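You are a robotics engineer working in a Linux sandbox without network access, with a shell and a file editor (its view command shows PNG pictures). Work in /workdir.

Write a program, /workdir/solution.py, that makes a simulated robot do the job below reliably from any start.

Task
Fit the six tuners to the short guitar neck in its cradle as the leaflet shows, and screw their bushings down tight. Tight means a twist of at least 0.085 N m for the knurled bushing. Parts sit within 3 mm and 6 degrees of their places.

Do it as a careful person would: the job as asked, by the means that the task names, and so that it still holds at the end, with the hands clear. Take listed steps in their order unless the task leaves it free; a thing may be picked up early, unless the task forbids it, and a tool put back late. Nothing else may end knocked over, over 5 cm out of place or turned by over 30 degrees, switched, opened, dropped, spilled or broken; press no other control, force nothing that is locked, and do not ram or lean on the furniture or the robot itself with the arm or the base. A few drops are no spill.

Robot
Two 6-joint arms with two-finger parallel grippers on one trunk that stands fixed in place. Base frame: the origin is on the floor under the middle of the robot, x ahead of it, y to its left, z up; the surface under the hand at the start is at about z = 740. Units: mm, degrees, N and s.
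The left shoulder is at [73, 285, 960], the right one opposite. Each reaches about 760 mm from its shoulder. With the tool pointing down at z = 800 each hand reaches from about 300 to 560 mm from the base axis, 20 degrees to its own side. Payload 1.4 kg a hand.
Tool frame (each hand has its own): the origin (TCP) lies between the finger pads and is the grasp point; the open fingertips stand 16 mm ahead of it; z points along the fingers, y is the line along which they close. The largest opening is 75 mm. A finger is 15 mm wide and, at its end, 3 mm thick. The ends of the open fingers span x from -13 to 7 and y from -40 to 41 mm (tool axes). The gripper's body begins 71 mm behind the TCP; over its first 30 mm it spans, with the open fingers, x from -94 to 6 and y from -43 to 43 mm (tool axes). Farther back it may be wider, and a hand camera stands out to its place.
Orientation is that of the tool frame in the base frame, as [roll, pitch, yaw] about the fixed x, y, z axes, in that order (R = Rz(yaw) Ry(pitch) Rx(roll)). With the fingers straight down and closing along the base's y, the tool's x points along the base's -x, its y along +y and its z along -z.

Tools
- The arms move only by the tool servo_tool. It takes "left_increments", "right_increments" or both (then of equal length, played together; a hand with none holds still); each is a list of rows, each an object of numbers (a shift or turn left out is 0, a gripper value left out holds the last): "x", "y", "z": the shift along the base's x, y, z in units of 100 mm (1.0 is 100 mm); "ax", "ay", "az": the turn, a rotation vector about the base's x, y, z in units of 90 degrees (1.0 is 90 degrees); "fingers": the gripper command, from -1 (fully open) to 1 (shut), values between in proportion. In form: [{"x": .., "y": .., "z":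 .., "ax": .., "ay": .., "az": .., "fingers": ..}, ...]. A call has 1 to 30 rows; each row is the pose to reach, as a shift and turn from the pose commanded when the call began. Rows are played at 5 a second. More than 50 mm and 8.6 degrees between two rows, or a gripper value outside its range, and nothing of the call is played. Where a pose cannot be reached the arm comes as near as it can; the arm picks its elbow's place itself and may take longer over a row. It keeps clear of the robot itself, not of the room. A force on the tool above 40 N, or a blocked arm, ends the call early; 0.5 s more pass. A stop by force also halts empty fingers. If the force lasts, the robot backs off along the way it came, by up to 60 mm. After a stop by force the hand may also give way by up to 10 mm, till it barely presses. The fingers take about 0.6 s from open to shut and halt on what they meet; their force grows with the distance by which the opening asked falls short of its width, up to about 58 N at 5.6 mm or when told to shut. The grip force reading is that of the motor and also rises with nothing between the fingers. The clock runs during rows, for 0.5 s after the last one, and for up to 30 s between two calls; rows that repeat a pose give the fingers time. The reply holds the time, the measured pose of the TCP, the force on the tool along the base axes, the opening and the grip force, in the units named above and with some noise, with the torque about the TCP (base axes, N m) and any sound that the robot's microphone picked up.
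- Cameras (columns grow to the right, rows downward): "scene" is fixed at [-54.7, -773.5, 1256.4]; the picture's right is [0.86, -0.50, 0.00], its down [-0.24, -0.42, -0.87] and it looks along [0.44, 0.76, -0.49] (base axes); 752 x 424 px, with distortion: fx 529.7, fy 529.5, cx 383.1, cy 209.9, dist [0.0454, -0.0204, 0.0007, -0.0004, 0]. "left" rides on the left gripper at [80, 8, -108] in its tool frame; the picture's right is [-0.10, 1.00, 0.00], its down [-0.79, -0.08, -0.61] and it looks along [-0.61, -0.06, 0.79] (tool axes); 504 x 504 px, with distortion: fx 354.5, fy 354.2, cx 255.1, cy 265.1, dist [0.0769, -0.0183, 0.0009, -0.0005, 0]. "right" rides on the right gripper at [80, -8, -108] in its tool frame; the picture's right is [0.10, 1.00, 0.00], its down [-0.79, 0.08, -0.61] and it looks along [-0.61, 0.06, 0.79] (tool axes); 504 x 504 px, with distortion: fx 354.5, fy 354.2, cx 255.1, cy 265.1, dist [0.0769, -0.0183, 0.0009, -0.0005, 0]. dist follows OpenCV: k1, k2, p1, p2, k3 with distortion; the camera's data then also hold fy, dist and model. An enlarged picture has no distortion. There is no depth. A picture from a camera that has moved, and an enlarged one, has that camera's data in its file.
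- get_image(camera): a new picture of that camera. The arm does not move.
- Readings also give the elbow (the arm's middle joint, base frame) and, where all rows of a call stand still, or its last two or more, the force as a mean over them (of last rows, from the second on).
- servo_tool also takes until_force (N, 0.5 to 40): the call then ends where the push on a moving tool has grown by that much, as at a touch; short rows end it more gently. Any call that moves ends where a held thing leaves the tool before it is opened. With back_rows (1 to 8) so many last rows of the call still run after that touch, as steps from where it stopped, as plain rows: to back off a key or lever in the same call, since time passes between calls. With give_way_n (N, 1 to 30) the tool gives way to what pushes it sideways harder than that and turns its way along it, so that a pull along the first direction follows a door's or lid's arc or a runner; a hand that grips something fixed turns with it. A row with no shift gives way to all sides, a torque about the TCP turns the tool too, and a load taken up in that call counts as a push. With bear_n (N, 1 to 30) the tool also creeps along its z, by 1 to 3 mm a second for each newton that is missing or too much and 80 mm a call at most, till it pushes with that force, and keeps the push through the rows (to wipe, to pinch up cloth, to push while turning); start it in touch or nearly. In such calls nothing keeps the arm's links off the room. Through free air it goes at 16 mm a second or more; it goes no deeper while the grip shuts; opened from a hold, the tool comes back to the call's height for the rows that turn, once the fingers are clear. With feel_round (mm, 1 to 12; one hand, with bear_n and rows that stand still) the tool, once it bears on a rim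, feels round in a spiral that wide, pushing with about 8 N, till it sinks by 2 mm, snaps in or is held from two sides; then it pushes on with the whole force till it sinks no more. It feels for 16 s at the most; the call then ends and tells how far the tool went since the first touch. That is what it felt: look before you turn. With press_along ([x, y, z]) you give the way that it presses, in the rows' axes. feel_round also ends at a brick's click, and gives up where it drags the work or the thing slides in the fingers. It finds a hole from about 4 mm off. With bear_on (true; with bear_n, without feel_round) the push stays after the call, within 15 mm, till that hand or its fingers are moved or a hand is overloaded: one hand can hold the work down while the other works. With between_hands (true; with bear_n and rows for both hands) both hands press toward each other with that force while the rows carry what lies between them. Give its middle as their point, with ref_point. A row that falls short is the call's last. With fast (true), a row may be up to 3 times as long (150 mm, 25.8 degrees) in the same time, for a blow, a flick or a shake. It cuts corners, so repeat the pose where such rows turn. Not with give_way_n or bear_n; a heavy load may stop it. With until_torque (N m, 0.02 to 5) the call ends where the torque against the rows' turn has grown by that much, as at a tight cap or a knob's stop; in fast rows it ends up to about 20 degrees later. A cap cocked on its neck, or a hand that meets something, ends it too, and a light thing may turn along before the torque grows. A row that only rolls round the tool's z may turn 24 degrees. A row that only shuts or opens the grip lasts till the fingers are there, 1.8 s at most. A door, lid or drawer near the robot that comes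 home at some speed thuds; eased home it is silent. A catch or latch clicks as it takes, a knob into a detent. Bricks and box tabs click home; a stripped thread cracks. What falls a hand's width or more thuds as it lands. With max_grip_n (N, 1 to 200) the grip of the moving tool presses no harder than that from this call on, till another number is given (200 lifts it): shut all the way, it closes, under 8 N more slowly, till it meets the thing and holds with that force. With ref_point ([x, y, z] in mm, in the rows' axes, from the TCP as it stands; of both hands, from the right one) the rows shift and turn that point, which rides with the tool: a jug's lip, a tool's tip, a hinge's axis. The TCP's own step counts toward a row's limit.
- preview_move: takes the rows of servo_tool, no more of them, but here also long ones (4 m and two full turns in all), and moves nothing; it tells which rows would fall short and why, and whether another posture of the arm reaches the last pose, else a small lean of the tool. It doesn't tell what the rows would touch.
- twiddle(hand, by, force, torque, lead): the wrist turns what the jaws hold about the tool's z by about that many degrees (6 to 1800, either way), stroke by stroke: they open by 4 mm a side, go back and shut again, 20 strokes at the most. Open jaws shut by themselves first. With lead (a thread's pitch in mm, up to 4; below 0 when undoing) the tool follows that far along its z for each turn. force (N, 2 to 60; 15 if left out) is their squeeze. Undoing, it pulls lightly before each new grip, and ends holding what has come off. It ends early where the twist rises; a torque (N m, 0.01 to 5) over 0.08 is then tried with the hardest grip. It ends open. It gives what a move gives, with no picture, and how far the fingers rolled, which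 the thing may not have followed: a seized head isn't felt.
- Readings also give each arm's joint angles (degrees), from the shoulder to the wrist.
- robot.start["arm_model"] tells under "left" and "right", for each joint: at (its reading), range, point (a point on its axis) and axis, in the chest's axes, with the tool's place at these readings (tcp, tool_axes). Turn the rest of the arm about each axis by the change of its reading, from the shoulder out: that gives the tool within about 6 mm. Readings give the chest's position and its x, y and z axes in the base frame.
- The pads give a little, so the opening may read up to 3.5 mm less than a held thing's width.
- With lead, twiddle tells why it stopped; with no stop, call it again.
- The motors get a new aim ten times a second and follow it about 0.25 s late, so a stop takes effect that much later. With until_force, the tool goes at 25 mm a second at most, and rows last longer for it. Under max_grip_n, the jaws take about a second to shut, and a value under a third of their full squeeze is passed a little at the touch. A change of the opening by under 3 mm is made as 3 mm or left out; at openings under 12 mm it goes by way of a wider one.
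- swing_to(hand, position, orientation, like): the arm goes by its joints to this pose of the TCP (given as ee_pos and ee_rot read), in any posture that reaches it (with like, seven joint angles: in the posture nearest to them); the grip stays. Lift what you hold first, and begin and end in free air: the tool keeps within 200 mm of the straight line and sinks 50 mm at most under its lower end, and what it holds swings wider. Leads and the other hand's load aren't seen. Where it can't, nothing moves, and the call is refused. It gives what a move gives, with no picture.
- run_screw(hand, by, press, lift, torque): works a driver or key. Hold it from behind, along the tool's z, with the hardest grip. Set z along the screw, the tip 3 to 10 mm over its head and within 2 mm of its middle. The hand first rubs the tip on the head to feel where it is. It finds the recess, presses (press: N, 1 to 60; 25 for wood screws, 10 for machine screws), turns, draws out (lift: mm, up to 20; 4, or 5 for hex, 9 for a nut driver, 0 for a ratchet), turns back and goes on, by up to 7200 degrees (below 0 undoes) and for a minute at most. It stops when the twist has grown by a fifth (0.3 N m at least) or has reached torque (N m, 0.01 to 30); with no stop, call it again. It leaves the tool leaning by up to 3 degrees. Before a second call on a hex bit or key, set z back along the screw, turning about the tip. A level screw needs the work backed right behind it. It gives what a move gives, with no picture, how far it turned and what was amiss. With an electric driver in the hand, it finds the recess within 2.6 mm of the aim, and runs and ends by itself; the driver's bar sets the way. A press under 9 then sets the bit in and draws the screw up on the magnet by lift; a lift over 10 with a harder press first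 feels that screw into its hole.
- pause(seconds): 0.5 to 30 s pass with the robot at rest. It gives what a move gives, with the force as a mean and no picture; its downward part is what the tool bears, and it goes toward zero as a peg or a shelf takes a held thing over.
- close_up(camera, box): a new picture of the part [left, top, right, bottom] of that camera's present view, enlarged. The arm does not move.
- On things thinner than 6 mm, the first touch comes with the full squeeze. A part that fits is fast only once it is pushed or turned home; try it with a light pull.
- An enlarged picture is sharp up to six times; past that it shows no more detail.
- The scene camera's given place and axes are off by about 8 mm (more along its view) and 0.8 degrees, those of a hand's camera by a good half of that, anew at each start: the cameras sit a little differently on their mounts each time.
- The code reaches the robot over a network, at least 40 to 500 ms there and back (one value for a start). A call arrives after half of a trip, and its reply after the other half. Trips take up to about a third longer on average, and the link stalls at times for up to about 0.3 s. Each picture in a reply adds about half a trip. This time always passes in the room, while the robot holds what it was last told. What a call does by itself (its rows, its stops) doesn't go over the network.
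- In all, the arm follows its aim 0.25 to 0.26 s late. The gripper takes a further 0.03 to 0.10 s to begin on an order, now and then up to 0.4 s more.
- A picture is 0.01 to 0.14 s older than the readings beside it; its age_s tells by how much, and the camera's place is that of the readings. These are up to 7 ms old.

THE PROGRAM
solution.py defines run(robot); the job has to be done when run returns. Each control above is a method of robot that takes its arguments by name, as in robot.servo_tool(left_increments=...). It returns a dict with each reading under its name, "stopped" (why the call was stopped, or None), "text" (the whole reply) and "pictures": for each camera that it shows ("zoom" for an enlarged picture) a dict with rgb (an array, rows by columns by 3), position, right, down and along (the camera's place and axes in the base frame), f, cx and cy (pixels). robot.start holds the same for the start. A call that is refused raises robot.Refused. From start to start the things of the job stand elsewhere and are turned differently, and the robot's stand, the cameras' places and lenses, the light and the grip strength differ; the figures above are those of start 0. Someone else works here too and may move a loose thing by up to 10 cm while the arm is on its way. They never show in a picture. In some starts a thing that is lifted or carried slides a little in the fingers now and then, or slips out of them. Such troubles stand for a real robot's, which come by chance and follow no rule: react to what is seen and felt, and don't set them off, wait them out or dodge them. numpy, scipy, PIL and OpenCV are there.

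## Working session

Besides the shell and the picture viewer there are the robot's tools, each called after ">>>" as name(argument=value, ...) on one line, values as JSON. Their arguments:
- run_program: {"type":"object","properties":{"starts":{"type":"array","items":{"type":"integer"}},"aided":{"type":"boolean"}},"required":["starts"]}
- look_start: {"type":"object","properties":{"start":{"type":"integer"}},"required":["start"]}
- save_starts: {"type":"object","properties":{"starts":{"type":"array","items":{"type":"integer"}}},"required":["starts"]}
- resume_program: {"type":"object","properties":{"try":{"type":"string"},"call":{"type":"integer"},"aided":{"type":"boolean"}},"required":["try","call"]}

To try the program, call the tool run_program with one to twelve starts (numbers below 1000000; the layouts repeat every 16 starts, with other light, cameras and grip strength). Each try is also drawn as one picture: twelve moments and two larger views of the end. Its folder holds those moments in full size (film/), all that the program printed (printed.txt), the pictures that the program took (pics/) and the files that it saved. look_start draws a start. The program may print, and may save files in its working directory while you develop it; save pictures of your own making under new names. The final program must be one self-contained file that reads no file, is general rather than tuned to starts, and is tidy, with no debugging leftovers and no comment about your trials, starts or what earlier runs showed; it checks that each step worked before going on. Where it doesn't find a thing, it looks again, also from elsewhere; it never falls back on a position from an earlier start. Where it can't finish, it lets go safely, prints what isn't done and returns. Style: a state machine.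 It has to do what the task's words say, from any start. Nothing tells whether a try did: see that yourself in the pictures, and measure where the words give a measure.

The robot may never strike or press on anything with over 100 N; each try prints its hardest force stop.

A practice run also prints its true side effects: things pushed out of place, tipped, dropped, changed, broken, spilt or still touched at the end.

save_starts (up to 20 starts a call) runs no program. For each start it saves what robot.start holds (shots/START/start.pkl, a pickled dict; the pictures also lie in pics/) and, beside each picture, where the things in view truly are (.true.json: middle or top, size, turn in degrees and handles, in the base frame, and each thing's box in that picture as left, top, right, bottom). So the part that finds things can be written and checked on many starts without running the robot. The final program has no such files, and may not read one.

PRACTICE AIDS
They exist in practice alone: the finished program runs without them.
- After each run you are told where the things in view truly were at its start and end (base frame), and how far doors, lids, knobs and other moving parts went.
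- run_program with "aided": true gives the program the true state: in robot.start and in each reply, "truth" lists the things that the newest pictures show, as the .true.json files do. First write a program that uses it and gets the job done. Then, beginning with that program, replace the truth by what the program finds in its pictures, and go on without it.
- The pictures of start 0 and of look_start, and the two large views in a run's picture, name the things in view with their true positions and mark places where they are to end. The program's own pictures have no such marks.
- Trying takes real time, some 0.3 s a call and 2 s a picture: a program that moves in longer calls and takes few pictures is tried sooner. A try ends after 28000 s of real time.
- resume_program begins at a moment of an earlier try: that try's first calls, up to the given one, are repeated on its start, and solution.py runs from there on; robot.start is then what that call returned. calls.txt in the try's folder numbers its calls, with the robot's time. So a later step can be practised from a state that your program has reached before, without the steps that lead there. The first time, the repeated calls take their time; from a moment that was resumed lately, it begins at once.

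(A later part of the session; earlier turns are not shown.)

```bash
cd /workdir; cat src/1_geometry.py src/2_arm.py src/3_vision.py
```

```text
"""Fits six tuners to a short guitar neck in its cradle and screws their bushings tight.

Lengths are in mm, angles in degrees, poses are 4 x 4 matrices in the base frame. The arms are
calibrated against the cradle's blue block, things are located by fitting the edges of their
shapes to the hand cameras' pictures, and a state machine (Job) works through the leaflet.
"""
from collections import namedtuple
from copy import copy
from enum import Enum
from functools import lru_cache
from itertools import product

import cv2
import numpy as np
from scipy.spatial import ConvexHull
from scipy.spatial.transform import Rotation

X, Y, Z = np.eye(3)
DOWN = np.diag([-1.0, 1.0, -1.0])
TABLE = 740.0


class Trouble(Exception):
    """A step did not work out; the job looks again and goes on from what it finds."""


# ---------------------------------------------------------------- poses

def turn(vector):
    """Rotation matrices for rotation vectors."""
    v = np.radians(np.asarray(vector, float))
    return Rotation.from_rotvec(v.reshape(-1, 3)).as_matrix().reshape(v.shape[:-1] + (3, 3))


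def about(axis, degrees):
    return turn(np.multiply.outer(degrees, axis))


def turn_of(matrix):
    return Rotation.from_matrix(matrix).as_rotvec(degrees=True)


def pose(position=(0, 0, 0), rotation=np.eye(3)):
    position, rotation = np.asarray(position, float), np.asarray(rotation, float)
    out = np.zeros(np.broadcast_shapes(position.shape[:-1], rotation.shape[:-2]) + (4, 4))
    out[..., :3, :3], out[..., :3, 3], out[..., 3, 3] = rotation, position, 1
    return out


def inv(T):
    return np.linalg.inv(T)


def apply(T, points):
    points = np.asarray(points, float)
    if points.ndim == 1:
        return T[..., :3, :3] @ points + T[..., :3, 3]
    return points @ np.swapaxes(T[..., :3, :3], -1, -2) + T[..., None, :3, 3]


def shifted(T, shift):
    return pose(shift) @ T


def raised(T, height):
    return shifted(T, np.multiply.outer(height, Z))


def nudged(T, step):
    return pose(T[..., :3, 3] + step[..., :3], turn(step[..., 3:]) @ T[..., :3, :3])


def gap(A, B):
    """The shift and turn that lead from pose A to pose B."""
    rotation = B[..., :3, :3] @ np.swapaxes(A[..., :3, :3], -1, -2)
    return np.concatenate([B[..., :3, 3] - A[..., :3, 3], turn_of(rotation)], -1)


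def length(v):
    return np.linalg.norm(v, axis=-1)


def unit(v):
    return v / np.maximum(length(v), 1e-9)[..., None]


def angle(a, b):
    return np.degrees(np.arccos(np.clip((unit(a) * unit(b)).sum(-1), -1, 1)))


def bearing(v):
    return np.degrees(np.arctan2(v[..., 1], v[..., 0]))


def tilt(T):
    return angle(T[..., :3, 2], Z)


def spin(T, degrees):
    return T @ pose(rotation=about(Z, degrees))


def hand(yaw=0, lean=0, roll=0):
    """The tool's rotation: fingers down, leaning forward about the line along which they close."""
    return about(Z, yaw) @ about(Y, -np.asarray(lean)) @ about(X, roll) @ DOWN


def combinations(*values):
    """One flat array for each list of values, holding every combination."""
    return [column.ravel() for column in np.meshgrid(*values, indexing="ij")]


def grid(reach, step, axes=(X, Y)):
    counts = np.round(np.broadcast_to(reach, len(axes)) / step)
    return np.transpose(combinations(*[np.arange(-n, n + 1) * step for n in counts])) @ np.array(axes)


# ---------------------------------------------------------------- arms

ARM_BASE = {"left": np.array([60.0, 300.0, 960.0]), "right": np.array([60.0, -300.0, 960.0])}
JOINT_LOW = np.array([-148, -88, 20, -88, -88, -118.0])
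JOINT_HIGH = np.array([148, 118, 175, 88, 88, 118.0])
WRIST_TO_TCP = np.array([44, 0, 166.3])
FRICTION_LAG = np.array([0.12, 0.33, 0.28, 0.7, 0.48, 0.65])
BACKLASH = 0.06
SAG = np.array([0, 0.05, 0.02, 0.55, 0.7, 0])
HOME = np.array([0, 20, 100, 60, 0, 0.0])
OPEN = 75.0
# Likely size of an arm's errors: joint offsets, further sag per N m, shift and turn of its stand and of its camera.
ERROR_SPREAD = np.concatenate([(1, 1, 1, 4, 2, 3), (0.01, 0.04, 0.04, 0.3, 0.4, 0.01),
                               (15, 8, 8, 0.5, 1.5, 0.01), (4, 4, 4, 0.6, 0.6, 0.6)])


def chain(side, q):
    """Joint origins, joint axes and tool pose for joint angles q."""
    q = np.asarray(q, float)
    R1 = about(Z, q[..., 0])
    R2 = R1 @ about(Y, q[..., 1])
    R3 = R2 @ about(Y, q[..., 2] - 90)
    R4 = R3 @ about(Y, q[..., 3] - 90)
    R5 = R4 @ about(X, -q[..., 4])
    R6 = R5 @ about(Z, -q[..., 5]) @ DOWN
    shoulder = ARM_BASE[side] + R1 @ [20, 0, 0]
    elbow = shoulder + R2 @ [0, 0, 264]
    knuckle = elbow + R3 @ [245, 0, 60]
    wrist = knuckle + R4 @ [0, 0, -74]
    origins = np.stack([np.broadcast_to(ARM_BASE[side], wrist.shape), shoulder, elbow, knuckle, wrist, wrist], -2)
    axes = np.stack([R1[..., 2], R1[..., 1], R1[..., 1], R1[..., 1], -R4[..., 0], -R5[..., 2]], -2)
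    return origins, axes, pose(wrist + R6 @ WRIST_TO_TCP, R6)


def forward(side, q):
    return chain(side, q)[2]


def inverse(side, T):
    """Joint angles for tool poses; where the arm is too short, its elbow comes out straight."""
    R = T[..., :3, :3]
    wrist = T[..., :3, 3] - R @ WRIST_TO_TCP - ARM_BASE[side]
    q1 = bearing(wrist)
    M = about(Z, -q1) @ R @ DOWN
    pitch = np.arctan2(M[..., 0, 2], M[..., 2, 2])
    u = np.hypot(wrist[..., 0], wrist[..., 1]) - 20 + 74 * np.sin(pitch)
    v = wrist[..., 2] + 74 * np.cos(pitch)
    forearm = np.hypot(245, 60)
    bend = np.arccos(np.clip((u * u + v * v - 264 ** 2 - forearm ** 2) / (2 * 264 * forearm), -1, 1))
    q2 = np.arctan2(u, v) - np.arctan2(forearm * np.sin(bend), 264 + forearm * np.cos(bend))
    q3 = bend + np.arctan2(60, 245)
    q5, q6 = np.arcsin(np.clip(M[..., 1, 2], -1, 1)), -np.arctan2(M[..., 1, 0], M[..., 1, 1])
    return np.stack([q1, *np.degrees([q2, q3, pitch + np.pi - q2 - q3, q5, q6])], -1)


def gravity(side, q):
    """Torque of the arm's own weight on each joint, N m."""
    origins, axes, tool = chain(side, q)
    links = (origins[..., 1:4, :] + origins[..., 2:5, :]) / 2
    wrist_and_hand = origins[..., 4:, :] + np.array([[20], [80]]) * tool[..., None, :3, 2]
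    weights = np.triu(np.ones((6, 5)), -1) * np.array([1.4, 1.0, 0.45, 0.4, 0.6]) * 9.81e-3
    levers = weights @ np.concatenate([links, wrist_and_hand], -2) - weights.sum(1)[:, None] * origins
    return (np.cross(levers, -Z) * axes).sum(-1)


def camera_pose(picture):
    u, _, v = np.linalg.svd(np.transpose([picture["right"], picture["down"], picture["along"]]))
    return pose(picture["position"], u @ v)


class ArmModel:
    """One arm's readings, and the errors that lie between them and where the tool really is."""

    def __init__(self, side, start):
        self.side = side
        self.errors, self.slack = np.zeros(len(ERROR_SPREAD)), np.zeros(6)
        self.given_mount = inv(self.read_pose(start)) @ camera_pose(start["pictures"][side])
        self.q = inverse(side, self.read_pose(start))
        self.note(start)

    def read_pose(self, reply):
        rotation = Rotation.from_euler("xyz", reply[self.side + "_ee_rot"], degrees=True)
        return pose(reply[self.side + "_ee_pos"], rotation.as_matrix())

    def note(self, reply):
        self.note_pose(self.read_pose(reply))
        self.width = reply[self.side + "_gripper_width"]
        self.force = np.array(reply.get(self.side + "_mean force", reply[self.side + "_wrist_force"]))
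        self.torque = np.array(reply[self.side + "_wrist_torque"])

    def note_pose(self, T):
        q = inverse(self.side, T)
        self.slack = np.clip(self.slack + (q - self.q) / 0.15, -1, 1)
        self.q = q

    def bent(self, q):
        return self.errors[:6] + (SAG + self.errors[6:12]) * gravity(self.side, q)

    def stand(self):
        return nudged(pose(ARM_BASE[self.side]), self.errors[12:18]) @ pose(-ARM_BASE[self.side])

    def tool_at(self, q, slack=0):
        return self.stand() @ forward(self.side, q + self.bent(q) - BACKLASH * slack)

    def tool(self):
        return self.tool_at(self.q, self.slack)

    def mount(self):
        return nudged(self.given_mount, self.errors[18:])

    def joints(self, T):
        """The joint readings at which the tool really has the given poses."""
        q = inverse(self.side, inv(self.stand()) @ T)
        straight = q[..., 2] < JOINT_LOW[2]
        q = q - self.bent(q - self.bent(q))
        q[..., 2] = np.where(straight, 0, q[..., 2])
        return q

    def margin(self, T):
        """How far the joints stay from their limits at the given poses; below zero where out of reach."""
        return np.min([np.minimum(q - JOINT_LOW, JOINT_HIGH - q).min(-1) for q in (self.joints(T), inverse(self.side, T))], 0)


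# ---------------------------------------------------------------- shapes in pictures

# Colours by which a solid stands out from what lies behind its outline.
BRIGHT, BLUE, WARM = unit(np.array([[1, 1, 1], [0, 0, 1], [1, 0, -1.0]]))
COLD = unit(np.array([-1, -0.3, 0.3]))
ANY = np.zeros(3)


def box(low, high):
    return np.transpose(combinations(*zip(low, high))).astype(float)


def lathe(*rings, sides=24):
    """Corners of a solid turned round z, from (radius, height) rings."""
    a = np.arange(sides) * 2 * np.pi / sides
    return np.vstack([np.c_[r * np.cos(a), r * np.sin(a), np.full(sides, z)] for r, z in rings])


def slab(outline, *levels):
    """Corners of a flat solid, from its outline and (inset, height) levels."""
    outline = np.array(outline, float)
    middle, half = (outline.max(0) + outline.min(0)) / 2, np.ptp(outline, axis=0) / 2
    return np.vstack([np.c_[middle + (outline - middle) * (1 - inset / half), np.full(len(outline), z)]
                      for inset, z in levels])


def rounded(low, high, radius):
    a = np.radians([0, 30, 60, 90])
    arc = radius * (np.c_[np.cos(a), np.sin(a)] - 1)
    return np.vstack([arc * sign + np.where(sign > 0, high, low) for sign in box((-1, -1), (1, 1))])


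def edge(a, b, n1, n2, colour, sharp, spacing):
    """Samples along the edge from a to b between two faces with the normals n1 and n2."""
    size = length(b - a)
    count = max(1, round(size / spacing))
    points = a + np.outer((np.arange(count) + 0.5) / count, b - a)
    return np.c_[points, np.tile(np.r_[(b - a) / size, n1, n2, colour, sharp, size / count / spacing], (count, 1))]


def rim(centre, radius, up, colour):
    """Edge samples round the mouth of a hole."""
    corners = lathe((radius, 0))
    return [edge(centre + a, centre + b, up * Z, -unit(a + b), colour, True, 1.0)
            for a, b in zip(corners, np.roll(corners, 1, 0))]


class Shape:
    """Convex solids, each given as (corners, colour), with samples along their edges.

    The edges of a solid whose colour is None are not looked for; marks are further edges.
    The hands keep a berth from it beyond their usual margins."""

    def __init__(self, solids, spacing=1.0, marks=(), matte=True, berth=0):
        self.matte, self.berth = matte, berth
        self.solids = [corners for corners, _ in solids]
        self.corners = np.vstack(self.solids)
        self.planes, rows = [], [np.zeros((0, 17))]
        for corners, colour in solids:
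            hull = ConvexHull(corners)
            self.planes.append(np.unique(hull.equations.round(6), axis=0))
            for face, k in np.ndindex(hull.neighbors.shape):
                other = hull.neighbors[face, k]
                n1, n2 = hull.equations[[face, other], :3]
                if colour is not None and face < other and n1 @ n2 < 0.99999:
                    a, b = hull.points[np.delete(hull.simplices[face], k)]
                    rows.append(edge(a, b, n1, n2, colour, n1 @ n2 < 0.84, spacing))
        rows = np.vstack(rows)
        aside = 0.1 * (rows[:, 6:9] - rows[:, 9:12])
        flush = np.maximum(self.depth(rows[:, :3] + aside), self.depth(rows[:, :3] - aside)) > 0.05
        rows = np.vstack([rows[~flush], *marks])
        self.point, self.along, self.n1, self.n2, self.colour = np.split(rows[:, :15], 5, axis=1)
        self.sharp, self.weight = rows[:, 15] > 0, rows[:, 16]

    def depth(self, points):
        """How far points lie inside the shape; below zero outside it."""
        return np.max([-(points @ planes[:, :3].T + planes[:, 3]).max(-1) for planes in self.planes], axis=0)

    def hides(self, points, eye, grown=-0.05):
        hidden = np.zeros(len(points), bool)
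        for planes in self.planes:
            here = points @ planes[:, :3].T + planes[:, 3] - grown
            there = planes[:, :3] @ eye + planes[:, 3] - grown
            cross = here / np.where(here == there, 1e-9, here - there)
            enter, leave = np.where(here > 0, cross, 0).max(1), np.where(there > 0, cross, 1).min(1)
            hidden |= (enter < leave) & ~((here > 0) & (there > 0)).any(1)
        return hidden


class Thing:
    def __init__(self, shape, T):
        self.shape, self.pose = shape, T

    @property
    def position(self):
        return self.pose[:3, 3]


class View:
    """An undistorted picture from a hand's camera. Screens are the things that stand in its way."""

    def __init__(self, picture, arm):
        self.rgb = picture["rgb"]
        self.f, self.centre = picture["f"], np.array([picture["cx"], picture["cy"]])
        self.size = np.array(self.rgb.shape[1::-1])
        self.image = cv2.GaussianBlur(np.sqrt(self.rgb.astype(np.float32)), (0, 0), 0.8)
        self.arm, self.q, self.slack, self.width, self.tool = arm, arm.q, arm.slack, arm.width, arm.tool()
        self.camera = self.tool @ arm.mount()
        self.eye = self.camera[:3, 3]
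        self.screens = [Thing(gripper(round(self.width * 2) / 2), self.tool)]

    def past(self, things):
        """The same view, with those things as further screens that reach into it."""
        view = copy(self)
        outlines = [self.project(apply(thing.pose, thing.shape.corners)) for thing in things]
        view.screens = self.screens + [thing for thing, pixels in zip(things, outlines)
                                       if (pixels.max(0) > 0).all() and (pixels.min(0) < self.size).all()]
        return view

    def open(self, margin=3):
        """The pixels that the screens leave open."""
        mask = np.zeros(self.rgb.shape[:2], np.uint8)
        for thing in self.screens:
            for solid in thing.shape.solids:
                corners = apply(thing.pose, solid[:, None] + margin * box((-1, -1, -1), (1, 1, 1))).reshape(-1, 3)
                cv2.fillConvexPoly(mask, cv2.convexHull(np.int32(np.clip(self.project(corners), -3e4, 3e4))), 1)
        return mask == 0

    def project(self, points):
        c = (points - self.eye) @ self.camera[:3, :3]
        return self.centre + self.f * c[..., :2] / np.maximum(c[..., 2:], 1)

    def rays(self, pixels):
        flat = (pixels - self.centre) / self.f
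        return unit(np.concatenate([flat, np.ones_like(flat[..., :1])], -1) @ self.camera[:3, :3].T)

    def at_height(self, pixels, z):
        rays = self.rays(pixels)
        return self.eye + rays * (z - self.eye[2]) / np.minimum(rays[..., 2:], -1e-3)

    def scale(self, point):
        """Pixels per millimetre at a point."""
        return self.f / np.maximum((point - self.eye) @ self.camera[:3, 2], 1)

    def shows(self, points, grown=0.8):
        pixels = self.project(points)
        seen = ((pixels > 4) & (pixels < self.size - 4)).all(-1)
        for thing in self.screens:
            back = inv(thing.pose)
            seen[seen] = ~thing.shape.hides(apply(back, points[seen]), apply(back, self.eye), grown)
        return seen

    def edges(self, shape, T):
        """The visible edge samples of a shape: indices, pixels, normals and the colour step along them."""
        eye = apply(inv(T), self.eye)
        sight = unit(eye - shape.point)
        f1, f2 = (shape.n1 * sight).sum(1), (shape.n2 * sight).sum(1)
        outline = (f1 > 0) != (f2 > 0)
        index = np.flatnonzero(outline | shape.sharp & (f1 > 0.1) & (f2 > 0.1))
        index = index[~shape.hides(shape.point[index], eye)]
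        index = index[self.shows(apply(T, shape.point[index]))]
        point, n1, n2, outline = shape.point[index], shape.n1[index], shape.n2[index], outline[index, None]
        pixels = self.project(apply(T, point))
        normal = unit(self.project(apply(T, point + 0.1 * shape.along[index])) - pixels)[:, ::-1] * [1, -1]
        outward = self.project(apply(T, point + 0.1 * np.where(outline, n1 + n2, n2 - n1))) - pixels
        normal *= np.where((normal * outward).sum(1) < 0, -1, 1)[:, None]
        rise = (n2 - n1) @ T[2, :3]
        shading = np.sign(rise) * (np.abs(rise) > 0.5) * shape.colour[index].any(1) * shape.matte
        return index, pixels, normal, np.where(outline, -shape.colour[index], np.outer(shading, BRIGHT))

    def sample(self, pixels):
        pixels = pixels.astype(np.float32)
        return cv2.remap(self.image, pixels[..., 0], pixels[..., 1], cv2.INTER_LINEAR, borderMode=cv2.BORDER_REPLICATE)

    def seek(self, pixels, normal, colour, reach):
        """The offset along each normal at which the expected colour step is found, and its strength."""
        step = max(reach / 12, 0.5)
        half = max(1, round(1.2 / step))
        count = np.ceil(reach / step) + half + 1
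        t = np.arange(-count, count + 1) * step
        line = pixels[:, None] + t[:, None] * normal[:, None]
        along = normal[:, None, ::-1] * [1, -1]
        profile = sum(self.sample(line + k * along) for k in (-2, 0, 2)) / 3
        power, t = step_strength(profile[:, 2 * half:] - profile[:, :-2 * half], colour), t[half + 1:-half - 1]
        a, b, c = power[:, :-2], power[:, 1:-1], power[:, 2:]
        merit = np.where((b >= a) & (b >= c), b * np.exp(-(t / reach) ** 2), 0)
        pick = np.arange(len(pixels)), merit.argmax(1)
        offset = t[pick[1]] + step / 2 * (a - c)[pick] / np.minimum((a - 2 * b + c)[pick], -1e-6)
        return offset, np.where(merit[pick] > 0, b[pick], 0)

    def support(self, shape, T, shifts, slack):
        """For each shift of a pose, how much of the shape's edges the picture bears out, and of how much."""
        index, pixels, normal, colour = self.edges(shape, T)
        if len(index) == 0:
            return np.zeros(len(shifts)), 0.0
        middle = apply(T, shape.point[index].mean(0))
        spots = pixels[:, None] + (self.project(middle + shifts) - self.project(middle))
        across = normal[:, None] * max(slack * self.scale(middle), 1.0)
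        power = step_strength(self.sample(spots + across) - self.sample(spots - across), colour)
        weight = shape.weight[index] * np.where(colour.any(1), 1, 0.6)
        return weight @ np.tanh(power / 0.8), weight.sum()


def step_strength(change, colour):
    return np.where(colour.any(1)[:, None], np.einsum("nsc,nc->ns", change, colour), length(change) - 0.2)


def support(shape, T, views, shifts=np.zeros((1, 3)), slack=0.35):
    """The share of a shape's edges that the views bear out, for each shift of its pose."""
    found, sought = zip(*[view.support(shape, T, shifts, slack) for view in views])
    return np.sum(found, axis=0) / (sum(sought) + 5)


def search(shape, poses, views, shifts, slack=0.35):
    """Each pose under the shift that suits the views best, the best supported first."""
    scores = np.array([support(shape, T, views, shifts, slack) for T in poses])
    return [shifted(poses[i], shifts[scores[i].argmax()]) for i in np.argsort(-scores.max(1))]


Fit = namedtuple("Fit", "pose support certainty")


def fit(shape, T, views, spread, reaches, prior=None, axes=np.eye(3)):
    """Moves pose T till the shape's edges lie on those in the views.

    spread tells how far it may lie from the prior, as shifts along and turns about the given axes;
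    reaches are the widths within which the edges are sought, round by round."""
    prior = T if prior is None else prior
    stiffness = np.kron(np.eye(2), axes.T) / np.reshape(spread, (6, 1))
    stiffness = stiffness.T @ stiffness
    for reach in reaches:
        slopes, misses, trust = [np.zeros((0, 6))], [np.zeros(0)], [np.zeros(0)]
        for view in views:
            index, pixels, normal, colour = view.edges(shape, T)
            if len(index):
                scale = view.scale(T[:3, 3])
                offset, strength = view.seek(pixels, normal, colour, max(reach * scale, 1.2))
                moves = view.project(apply(nudged(T, 0.01 * np.eye(6)), shape.point[index])) - pixels
                slopes.append((moves * normal).sum(2).T / 0.01 / scale)
                misses.append(offset / scale)
                trust.append(np.clip(strength / 0.8, 0, 1) ** 2 * shape.weight[index] * np.where(colour.any(1), 1, 0.4))
        J, miss, trust = np.vstack(slopes), np.concatenate(misses), np.concatenate(trust)
        step = np.zeros(6)
        for _ in range(4):
            w = trust / (reach ** 2 + 9 * (miss - J @ step) ** 2)
            certainty = J.T * w @ J
            step = np.linalg.solve(certainty + stiffness, J.T * w @ miss + stiffness @ gap(T, prior))
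        T = nudged(T, step)
    return Fit(T, support(shape, T, views)[0], certainty)
```

```bash
cd /workdir; cat src/4_models.py src/4b_kinds.py src/5_motion.py
```

```text
# ---------------------------------------------------------------- the hand and the things of the job

TIP = 14.2


def finger_parts(width):
    """The tips, roots and feet of both fingers, as solids with eight corners."""
    sections = [np.c_[box(low, high), np.full(4, z)] + [0, width / 2, 0] for low, high, z in (
        ((-6.8, 0), (5.2, 2.8), TIP), ((-32.6, 1), (5.1, 7.9), -13), ((-72, 5.3), (4.5, 24.1), -50),
        ((-94, 4), (5, 30), -52), ((-94, 4), (5, 30), -64))]
    return [np.vstack(sections[k:k + 2]) * [1, side, 1] for k in (0, 1, 3) for side in (-1, 1)]


PALM = box((-94, -45, -110), (6, 45, -60))
WRIST = box((-76, -32, -200), (-12, 32, -110))
CAMERA = apply(pose([89, 0, -120], about(Y, -38)), box((-12, -21, -12), (12, 21, 12)))
CAMERA_ROD = box((-12, -13, -124), (80, 13, -109))


@lru_cache(maxsize=None)
def gripper(width):
    return Shape(list(zip(finger_parts(width) + [PALM], [-BRIGHT] * 4 + [None] * 3)))


def skin(corners, spacing):
    """Points all over a solid with eight corners."""
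    points = corners.reshape(2, 2, 2, 3)
    for _ in range(3):
        count = int(length(points[1] - points[0]).max() / spacing) + 2
        points = np.moveaxis(np.linspace(points[0], points[1], count), 0, 2)
    outer = np.ones(points.shape[:3], bool)
    outer[1:-1, 1:-1, 1:-1] = False
    return points[outer]


@lru_cache(maxsize=None)
def hand_skin(*widths):
    """Points on the hand, with its fingers at each of the given openings."""
    fingers = [skin(part, spacing) for width in widths for part, spacing in zip(finger_parts(width), (4, 4, 9, 9, 13, 13))]
    return np.vstack(fingers + [skin(part, 13) for part in (PALM, CAMERA, CAMERA_ROD)] + [skin(WRIST, 32)])


# A tuner: origin under its post, x toward its button.
BUTTON = np.array([31.5, 0, 6.8])
POST_TOP = 40.2
POST = Shape([(lathe((2.95, 28), (2.95, 39), (2.1, POST_TOP)), ANY)], spacing=0.7)
TUNER = Shape([
    (slab(rounded((-8.8, -8.8), (12.8, 8.8), 3.5), (0.7, 0), (0, 0.7), (0, 11.7), (0.7, 12.4)), ANY),
    (lathe((4.7, 12.4), (4.7, 17.9), (2.95, 19.4)), ANY),
    (lathe((2.95, 19.4), (2.95, 39), (2.1, POST_TOP)), ANY),
    (lathe((2, 12.8), (2, 25), sides=12)[:, [2, 0, 1]] + [0, 0, BUTTON[2]], ANY),
    (slab([(x, side * y) for x, y in ((23.9, 4), (27.3, 7.6), (32, 9.35), (37.2, 8), (38.7, 3.9)) for side in (-1, 1)],
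          (0.8, 4.4), (0, 5.6), (0, 8), (0.8, 9.2)), BLUE)], matte=False)

# A bushing: origin at the foot of its stem.
STEM, BUSHING_TOP = 5.0, 12.0
HEAD = np.array([0, 0, 8.5])
BUSHING = Shape([(lathe((7, STEM), (6.8, BUSHING_TOP)), ANY), (lathe((4.1, 0), (4.1, STEM)), ANY)], 0.7,
                rim(BUSHING_TOP * Z, 3.2, 1, ANY) + rim(0 * Z, 3.2, -1, ANY), matte=False)

# The cradle: origin on top of its block, y toward the saddle. The posts stand at PLACES.
PLACES = [np.array([x, y, 0.0]) for x in (24, -24) for y in (42, 0, -42)]
POCKET_DEPTH = 6.0
BLOCK_TOP = TABLE + 30.6
BLOCK_SOLIDS = [box((-14.43, -61.8, -18.2), (14.43, 61.8, 0)), box((-40.85, -61.8, -18.2), (40.85, 61.8, -POCKET_DEPTH))]
BLOCK_SOLIDS += [box((-40.85, a, -18.2), (40.85, b, 0))
                 for a, b in ((-61.8, -51.55), (-32.45, -9.55), (9.55, 32.45), (51.55, 61.8))]
BLOCK_SOLIDS += [box((side * 37.5, -61.8, -18.2), (side * 40.85, 61.8, -3.95)) for side in (-1, 1)]
CRADLE = Shape([(solid, COLD) for solid in BLOCK_SOLIDS]
               + [(box((-45, -69, -30.6), (45, 521, -18.2)), None), (box((-45, 465, -18.2), (45, 521, 20)), None)], 2.5)

# The neck: origin on top of its headstock between the middle holes, y toward the heel.
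HEAD_THICKNESS = 13.1
NECK_MIDDLE = 217.0
NECK_SEAT = pose([0, 0, 19.1])
HEAD_OUTLINE = [(12, -80.6), (32, -73.6), (37.4, -64), (37.4, 55.5), (34, 65.5), (25, 73.5), (-25, 73.5),
                (-34, 65.5), (-37.4, 55.5), (-37.4, -56), (-35, -66), (-14, -77.4)]
FRETBOARD = [(-21.5, 81), (21.5, 81), (27, 515), (-27, 515)]
NECK = Shape([(slab(HEAD_OUTLINE, (0, 0), (0, -HEAD_THICKNESS)), WARM),
              (box((-22, 60, -HEAD_THICKNESS), (22, 81, 0)), None),
              (slab(FRETBOARD, (15, -HEAD_THICKNESS), (2, -2), (0, 5)), None),
              (slab(FRETBOARD, (0, 5), (0, 11)), -BLUE)],
             3, [mark for place in PLACES for mark in rim(place, 5.1, 1, BRIGHT)])

# The room that the hand takes which carries the neck.
NECK_HAND = Shape([(lathe((200, 0), (200, 500)) + NECK_MIDDLE * Y, None)])

# The board on which the parts came: origin on its top, the pegs toward y.
BOARD_THICKNESS = 9.0
PEGS = Shape([(lathe((2.5, 0), (2.5, 8), sides=12) + [x, 36, 0], ANY) for x in range(-100, 101, 40)])
BOARD = Shape([(box((-125, -60, -BOARD_THICKNESS), (125, 60, 0)), WARM)] + [(peg, None) for peg in PEGS.solids], 4)

# The leaflet on its stand: origin at the middle of its front foot, x toward its back.
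LEAFLET = Shape([(slab([(0, 0), (193, 0), (96, 265)], (0, -210), (0, 210))[:, [0, 2, 1]], BRIGHT)], 6, berth=8)

# The robot's own trunk.
TRUNK = Shape([(box((-90, -437, 811), (161, 437, 853)), None)]
              + [(lathe((60, 811), (60, 1100), sides=8) + base * [1, 1, 0], None) for base in ARM_BASE.values()])


# Room to keep out of: all that is not surveyed yet, and other people's work to both sides of the cradle.
UNSEEN = Shape([(box((100, -800, 0), (950, 800, 800)), None), (box((560, -800, 0), (950, 800, 1010)), None)])
UNSURVEYED = Shape([(box((-300, -900, -50), (700, 900, 30)), None), (box((220, -900, -50), (700, 900, 240)), None)])
NEIGHBOURS = Shape([(box(low, high), None) for low, high in (
    ((-180, -900, -50), (700, -425, -12)), ((-180, -900, -50), (700, -500, 30)),
    ((220, -900, -50), (700, -510, 240)), ((-180, 640, -50), (700, 900, 30)))])
WORK_AREA = np.array([(-178, -470), (450, 600)])


def disc(radius):
    return cv2.getStructuringElement(cv2.MORPH_ELLIPSE, (2 * radius + 1, 2 * radius + 1))


class Relief:
    """How high things stand over each square millimetre of the table."""

    CORNER, SIZE = np.array([-120, -800]), np.array([1100, 1600])

    def __init__(self, things):
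        height = np.full(self.SIZE, TABLE, np.float32)
        for thing in things:
            berth = thing.shape.berth
            for corners, planes in zip(thing.shape.solids, thing.shape.planes):
                cells = self.cells(apply(thing.pose, corners))
                low, high = np.clip([cells.min(0) - berth, cells.max(0) + berth + 1], 0, self.SIZE)
                a, b, c, d = (planes @ inv(thing.pose)).T[..., None, None]
                x, y = np.ogrid[low[0]:high[0], low[1]:high[1]]
                z = -(a * (x + self.CORNER[0]) + b * (y + self.CORNER[1]) + d - berth) / np.where(np.abs(c) < 1e-5, 1e-5, c)
                upper = c[:, 0, 0] > -1e-5
                top = np.where(z[upper].min(0) >= z[~upper].max(0), z[upper].min(0), TABLE)
                height[x, y] = np.maximum(height[x, y], top)
        self.maps = {0: height}

    def widened(self, margin):
        if margin not in self.maps:
            self.maps[margin] = cv2.dilate(self.maps[0], disc(margin) if margin < 10 else np.ones((2 * margin + 1,) * 2))
        return self.maps[margin]

    def cells(self, points):
        return np.clip(np.rint(points[..., :2] - self.CORNER), 0, self.SIZE - 1).astype(int)

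    def under(self, points, margin=0):
        cells = self.cells(points)
        return self.widened(margin)[cells[..., 0], cells[..., 1]]

    def hides(self, point, eyes, margin):
        """For each eye, whether something stands between it and a point."""
        sight = point + unit(eyes - point)[:, None] * np.arange(15, 200, 5)[:, None]
        ground = self.under(sight, margin)
        low = (sight[..., 2] < ground) & (ground > self.under(point, margin) + 5)
        return low.any(1) | TRUNK.hides(eyes, point, margin)

    def room(self, poses, points, margin=0):
        """For each pose, how far the points that ride with it stay above everything."""
        rooms = [np.zeros(0)]
        for first in range(0, len(poses), 200):
            placed = apply(poses[first:first + 200], points)
            rooms.append((placed[..., 2] - self.under(placed, margin)).min(-1))
        return np.concatenate(rooms)


# A family of grasps: tool poses in the part's frame, their costs and which of them serve to fit the part,
# the width that the jaws read on it and the opening with which they come and go.
Grip = namedtuple("Grip", "tools costs fitting width opening")

# A kind of part: the point by which it is spotted, the edge support that proves it, the ways in which it may lie,
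# its grips, the turns that leave it the same to the fingers, and (rest, tilt, cost) for laying it down.
Kind = namedtuple("Kind", "name shape anchor proof rests grips likenesses laydowns")


def grip(centre, width, opening, yaws, leans, rolls=(0,), depths=(0,), asides=(0,), cost=0, fits_up_to=-1):
    """Grasps whose fingertips reach past the centre by a depth, and lie aside of it along their own width."""
    yaw, lean, roll, depth, aside = combinations(yaws, leans, rolls, depths, asides)
    tools = pose(centre, hand(yaw, lean, roll)) @ pose(np.c_[aside, 0 * aside, depth - TIP])
    costs = cost + (max(depths) - depth) / 2 + np.abs(aside) / max(*asides, 1) + np.abs(roll) / 5
    return Grip(tools, costs, np.abs(lean) <= fits_up_to, width, opening)


def rests(*tips, yaws=range(0, 360, 10)):
    return np.vstack([about(Z, yaws) @ turn(tip) for tip in tips])


TUNERS = Kind(
    "tuner", TUNER, BUTTON, 0.58, [rests(0 * X), rests(90 * X, -90 * X), rests(-90 * Y, 135 * Y)],
    [grip((2, 0, 9), 17, 28, (0, 180), range(-180, 180, 5), depths=(0.5, 2), fits_up_to=25),
     grip((0, 0, 28), 5, 18, range(0, 360, 30), range(-45, 61, 5), depths=(4,), cost=1.5)],
    (np.eye(3)[None], np.zeros(1)), [(0, 0, 0), (0, 20, 4), (0, 40, 8)])
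BUSHINGS = Kind(
    "bushing", BUSHING, HEAD, 0.75, [rests(0 * X, 180 * X, yaws=[0]), rests(90 * X, 59 * X, yaws=range(0, 360, 15))],
    [grip(HEAD, 13, 25, (0,), range(-180, 180, 5), depths=(1.5, 3.5), asides=(-3.5, 0, 3.5), fits_up_to=25)],
    (rests(*np.outer((0, 10, -10, 20, -20), X), yaws=range(0, 360, 15)), np.repeat((0, 3, 3, 6, 6), 24)),
    [(0, 0, 0), (0, 8, 2), (0, -8, 2), (90, 0, 0), (90, 15, 1), (-90, 0, 0), (-90, -15, 1)])
NECK_GRIP = grip((0, NECK_MIDDLE + 10, -3), 47, 66, (-90, 90), (-10, 0, 10), range(-35, 36, 5), depths=(-4, 0, 5),
                 asides=(-25, 0, 25))
# ---------------------------------------------------------------- moving and looking

ROW = np.array([47.0, 8.3])
CLUTTER = TABLE + 45
SIGHT = unit(np.array([0, -0.3, 1]))
WRIST_BALL = 44 * unit(grid(1, 1, (X, Y, Z)))


def strides(steps):
    """The sizes of shifts and turns."""
    return np.stack([length(steps[..., :3]), length(steps[..., 3:])], -1)


def between(side, waypoints, stride):
    """Joint angles from the first waypoint through the others, in steps no longer than the stride.

    The steps get shorter as the elbow straightens, where the arm is slow to settle and feels its own friction most."""
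    path = []
    for a, b in zip(waypoints, waypoints[1:]):
        fine = np.linspace(a, b, 17)
        tools = forward(side, fine)
        effort = np.c_[strides(gap(tools[:-1], tools[1:])) / stride, np.abs(np.diff(700 / np.maximum(fine[:, 2], 15)))]
        done = np.r_[0, np.cumsum(effort.max(1) + 1e-9)]
        shares = np.interp(np.linspace(0, done[-1], int(done[-1]) + 2)[1:], done, np.linspace(0, 1, 17))
        path.extend(a + np.outer(shares, b - a))


class Arm(ArmModel):
    """An arm's controls, in terms of where its tool really is."""

    def __init__(self, side, robot):
        super().__init__(side, robot.start)
        self.robot = robot
        self.lens = robot.start["pictures"][side]
        self.aim, self.lag = self.q.copy(), FRICTION_LAG.copy()
        self.goal = self.tool()
        self.load = np.zeros((0, 3))

    def call(self, control, **arguments):
        reply = getattr(self.robot, control)(**arguments)
        self.note(reply)
        return reply

    def play(self, aims, opening=None, **options):
        """Sends joint aims as rows; tells whether the arm got through them without reaching a torque asked for."""
        aims = between(self.side, [self.aim, *aims], ROW * (2.9 if options.get("fast") else 1))
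        for first in range(0, len(aims), 30):
            chunk = aims[first:first + 30]
            steps = gap(forward(self.side, self.aim), forward(self.side, chunk)) / np.repeat([100, 90], 3)
            fingers = {} if opening is None else {"fingers": 1 - 2 * opening / OPEN}
            rows = [dict(zip(("x", "y", "z", "ax", "ay", "az"), step), **fingers) for step in steps.tolist()]
            reply = self.call("servo_tool", **{self.side + "_increments": rows}, **options)
            if reply["stopped"] or "out of reach" in reply["text"]:
                self.aim, self.goal = self.q.copy(), self.tool()
                if "until_torque" in options and reply["stopped"]:
                    return False
                raise Trouble(f"the {self.side} arm was stopped: {reply['stopped'] or 'out of reach'}")
            self.aim = chunk[-1]
        return True

    def follow(self, path, hold=1, free=True, **options):
        """Runs through joint angles, leading each joint by what its friction holds it back."""
        heading, aims = np.zeros(6), []
        for a, b in zip([self.q, *path], path):
            heading = np.clip(heading + (b - a) / 0.4, -1, 1)
            aims.append(b + (self.lag + BACKLASH) * heading)
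        if not self.play(aims + aims[-1:] * hold, **options):
            return False
        self.goal = self.tool_at(path[-1])
        if free:
            surprise = np.clip(self.aim - self.q - self.lag * heading, -1.5, 1.5)
            self.lag = np.clip(self.lag + 0.1 * surprise * heading, 0.5 * FRICTION_LAG, 2 * FRICTION_LAG)
            self.aim = self.aim - 0.3 * surprise
        return True

    def straight(self, start, end, stride):
        step = gap(start, end)
        count = int((strides(step) / (stride, 5)).max()) + 1
        poses = nudged(start, np.outer(np.arange(1, count + 1) / count, step))
        if self.margin(poses).min() < -4:
            raise Trouble(f"a place is out of the {self.side} arm's reach")
        return self.joints(poses)

    def line(self, T, stride=20, **options):
        self.follow(self.straight(self.tool_at(self.q), T, stride), **options)

    def creep(self, T, gain=0.6, stride=3, hold=1, **options):
        """Goes on from the last goal to T, making up for a share of what that goal was missed by."""
        lead = self.aim - self.joints(nudged(self.goal, gain * gap(self.goal, self.tool())))
        aims = list(self.straight(self.goal, T, stride) + lead)
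        self.goal = T
        self.play(aims + aims[-1:] * hold, **options)

    def grip(self, opening, **options):
        self.play([self.aim] * 2, opening, **options)

    def body(self, *openings):
        return np.vstack([hand_skin(*[round(width) for width in openings or [self.width]]), self.load])

    def room(self, relief, tools, body, margin):
        """For each tool pose, how far hand and wrist stay above everything."""
        origins, axes, _ = chain(self.side, inverse(self.side, tools))
        joints = np.stack([origins[:, 3], origins[:, 4], origins[:, 4] - 65 * axes[:, 4]], 1)[:, :, None] + WRIST_BALL
        wrist = (joints[..., 2] - relief.under(joints, margin)).min((1, 2))
        apart = length(tools[:, :2, 3] - ARM_BASE[self.side][:2] * [1, -1]) - 240
        return np.min([relief.room(tools, body, margin), wrist, apart, self.leeway(tools, body) - margin], axis=0)

    def leeway(self, tools, body):
        """How far the hand stays from the trunk, really and by the readings that the robot's own guard goes by."""
        leeway, near = np.full(len(tools), np.inf), tools[:, 0, 3] < 360
        if near.any():
            points = apply(np.stack([tools[near], forward(self.side, self.joints(tools[near]))]), body)
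            depth, close = np.full(points.shape[:-1], -60.0), points[..., 0] < 220
            depth[close] = TRUNK.depth(points[close])
            leeway[near] = -depth.max((0, 2)) - 4
        return leeway

    def roomy(self, relief, tools, body):
        """For each tool pose, whether the arm may pass through it at speed, when it strays from its path."""
        return np.minimum(self.room(relief, tools, body[::5], 25), apply(tools, body[::5])[..., 2].min(1) - CLUTTER) > 15

    def exits(self, tool, relief, body):
        """Straight ways from a tool pose to where it is roomy, as joint angles."""
        outward = (tool[:3, 3] - ARM_BASE[self.side]) * [1, 1, 0]
        rise, share = combinations([0, 20, 45, 80, 120, 170, 230], [0, 0.15, 0.4, 1])
        shifts = np.outer(rise, Z) + np.outer(share, unit(outward) * (350 - length(outward)))
        for shift in shifts[self.roomy(relief, shifted(tool, shifts), body)]:
            tools = shifted(tool, np.outer(np.linspace(0, 1, int(np.ceil(length(shift) / 25)) + 1), shift))
            room, margin = self.room(relief, tools, body[::2], 5), self.margin(tools)
            if room.min() >= min(room[0], 10) and margin.min() >= min(margin[0], 0) - 2:
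                yield self.joints(tools)

    def travel(self, T, relief, opening=None):
        """Goes to T: slowly out of close quarters and into them, and quickly in between."""
        openings = self.width, opening or self.width
        exits = [list(self.exits(end, relief, self.body(width))) for end, width in zip((self.tool_at(self.q), T), openings)]
        for out, back in sorted(product(*exits), key=lambda ways: len(ways[0]) + len(ways[1])):
            corners = out[-1], back[-1]
            if self.roomy(relief, self.tool_at(between(self.side, corners, (20, 6))), self.body(*openings)).all():
                if len(out) > 1:
                    self.follow(out[1:], hold=0)
                path = [*between(self.side, corners, (60, 13)), back[-1], *back[::-1]]
                self.follow(path, 5 if path[-1][2] < 45 else 1 + (len(back) > 1), opening=opening, fast=True)
                return
        raise Trouble(f"there is no clear way for the {self.side} arm")

    def take_charge(self):
        """Makes the commanded pose a known one."""
        T = forward(self.side, self.q)
        self.call("swing_to", hand=self.side, position=T[:3, 3].tolist(),
                  orientation=Rotation.from_matrix(T[:3, :3]).as_euler("xyz", degrees=True).tolist())
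        self.aim = inverse(self.side, T)

    def eyes(self, tools):
        return apply(tools, self.mount()[:3, 3])

    def viewpoints(self, point, rotations, distances):
        """Tool poses from which the camera sees a point just clear of the fingertips."""
        spots = apply(self.mount(), np.outer(distances, SIGHT))
        return pose(point - np.einsum("nij,nj->ni", rotations, spots), rotations)

    def vantage(self, point, distance, relief, unlike=()):
        """The cost and tool pose of the best view of a point, from other directions than the given eyes."""
        yaw, lean, stretch = combinations(range(-180, 180, 15), range(-30, 46, 15), (0.8, 1, 1.25, 1.55))
        tools = self.viewpoints(point, hand(yaw, lean), distance * stretch)
        eyes = self.eyes(tools)
        cost = ((angle(eyes - point, Z) - 15) / 20) ** 2 + 12 * np.log(stretch) ** 2 + self.journey(tools)
        for eye in unlike:
            cost += np.maximum(45 - angle(eyes - point, eye - point), 0) / 5
        cost[(self.margin(tools) < 3) | relief.hides(point, eyes, 10)] = np.inf
        best = np.argsort(cost)[:150]
        cost = np.where(self.room(relief, tools[best], self.body(OPEN), 10) > 15, cost[best], np.inf)
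        return cost.min(), tools[best[cost.argmin()]]

    def journey(self, tools):
        """Roughly how long it takes to get to each tool pose, in units of two seconds."""
        q = self.joints(tools)
        straightening = np.abs(70 / np.maximum(q[..., 2], 15) - 70 / self.q[2])
        return np.maximum(np.abs((q - self.q) / [90, 90, 90, 120, 120, 160]).max(-1), straightening)

    def look(self, point=None, size=None):
        """A picture of everything in view, or an enlarged one of the given size round a point."""
        side = self.lens["rgb"].shape[1]
        middle, half = np.full(2, side / 2), side / 2
        if point is not None:
            c = apply(inv(self.tool() @ self.mount()), point)
            flat = c[:2] / c[2]
            half = np.clip(self.lens["f"] * size / c[2] / 2, side / 12, side / 2)
            middle = self.lens["f"] * flat * (1 + self.lens["dist"][0] * flat @ flat) + [self.lens["cx"], self.lens["cy"]]
        corner, width = np.clip(np.rint(middle - half), 0, side - round(2 * half)), round(2 * half)
        reply = self.robot.close_up(camera=self.side, box=[int(v) for v in (*corner, *(corner + width))])
        picture = reply["pictures"]["zoom"]
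        self.note_pose(camera_pose(picture) @ inv(self.given_mount))
        return View(picture, self)


# ---------------------------------------------------------------- calibration

Sighting = namedtuple("Sighting", "arm q slack seen weight of_cradle")


def sighting(view, found, of_cradle):
    """Where a view shows the cradle or the hand's own fingers, as seen from its camera."""
    floor = np.repeat([0.25, 0.06] if of_cradle else [0.1, 0.1], 3)
    spread = inv(found.certainty + 1e-4 * np.eye(6)) + np.diag(floor ** 2)
    return Sighting(view.arm, view.q, view.slack, inv(view.camera) @ found.pose, np.linalg.cholesky(inv(spread)).T, of_cradle)


def calibrate(sightings, cradle):
    """Sets the arms' errors and the cradle's place so that the sightings agree; gives each one's misfit."""
    arms = list(dict.fromkeys(s.arm for s in sightings))
    groups = [[np.array(column) for column in list(zip(*[s for s in sightings if s.arm is arm]))[1:]] for arm in arms]
    start = cradle.pose

    def misfits(x):
        cradle.pose, misses = nudged(start, np.r_[x[:2], 0, 0, 0, x[2]]), []
        for arm, errors, (q, slack, seen, weight, of_cradle) in zip(arms, x[3:].reshape(len(arms), -1), groups):
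            arm.errors = errors * ERROR_SPREAD
            tools = arm.tool_at(q, slack)
            miss = gap(tools @ arm.mount() @ seen, np.where(of_cradle[:, None, None], cradle.pose, tools))
            misses.append(np.einsum("nij,nj->ni", weight, miss))
        at_home = [gap(arm.tool_at(HOME), forward(arm.side, HOME)) * [0.5, 0.5, 0.2, 0, 0, 0] for arm in arms]
        return np.vstack(misses + at_home)

    x = np.concatenate([np.zeros(3), *[arm.errors / ERROR_SPREAD for arm in arms]])
    prior = np.diag(np.arange(len(x)) >= 3)
    for tolerance in (1e3, 8, 4):
        miss = misfits(x)
        slopes = np.array([(misfits(x + step) - miss).ravel() / 1e-3 for step in 1e-3 * np.eye(len(x))])
        trusted = slopes * np.repeat(1 / (1 + (length(miss) / tolerance) ** 2), 6)
        x = x - np.linalg.solve(trusted @ slopes.T + prior, trusted @ miss.ravel() + prior @ x)
    return length(misfits(x))[:len(sightings)]


def calibration_tour(arm, point, relief, count):
    """Tool poses that look at a point with joint angles as unlike as can be, the plainest one first."""
    yaw, lean, roll, distance = combinations(range(-150, 151, 15), (-25, -10, 5, 20, 35), (-25, 0, 25), (170, 220, 300))
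    tools = arm.viewpoints(point, hand(yaw, lean, roll), distance)
    eyes = arm.eyes(tools)
    slant = angle(eyes - point, Z)
    tools = tools[(arm.margin(tools) > 10) & (arm.joints(tools)[:, 2] > 48) & (slant > 15) & (slant < 55) & (eyes[:, 0] > 150)]
    tools = tools[arm.room(relief, tools, arm.body(OPEN), 10) > 25]
    q = arm.joints(tools)
    traits = q / [15, 15, 20, 25, 20, 60]
    tour = [np.argmin(np.abs(q[:, 4:]).sum(1) + length(tools[:, :3, 3] - point - 200 * Z))]
    while len(tour) < count:
        tour.append(length(traits[:, None] - traits[tour]).min(1).argmax())
    for k in range(1, count):
        tour[k:] = sorted(tour[k:], key=lambda i: length(traits[i] - traits[tour[k - 1]]))
    return tools[tour]
```

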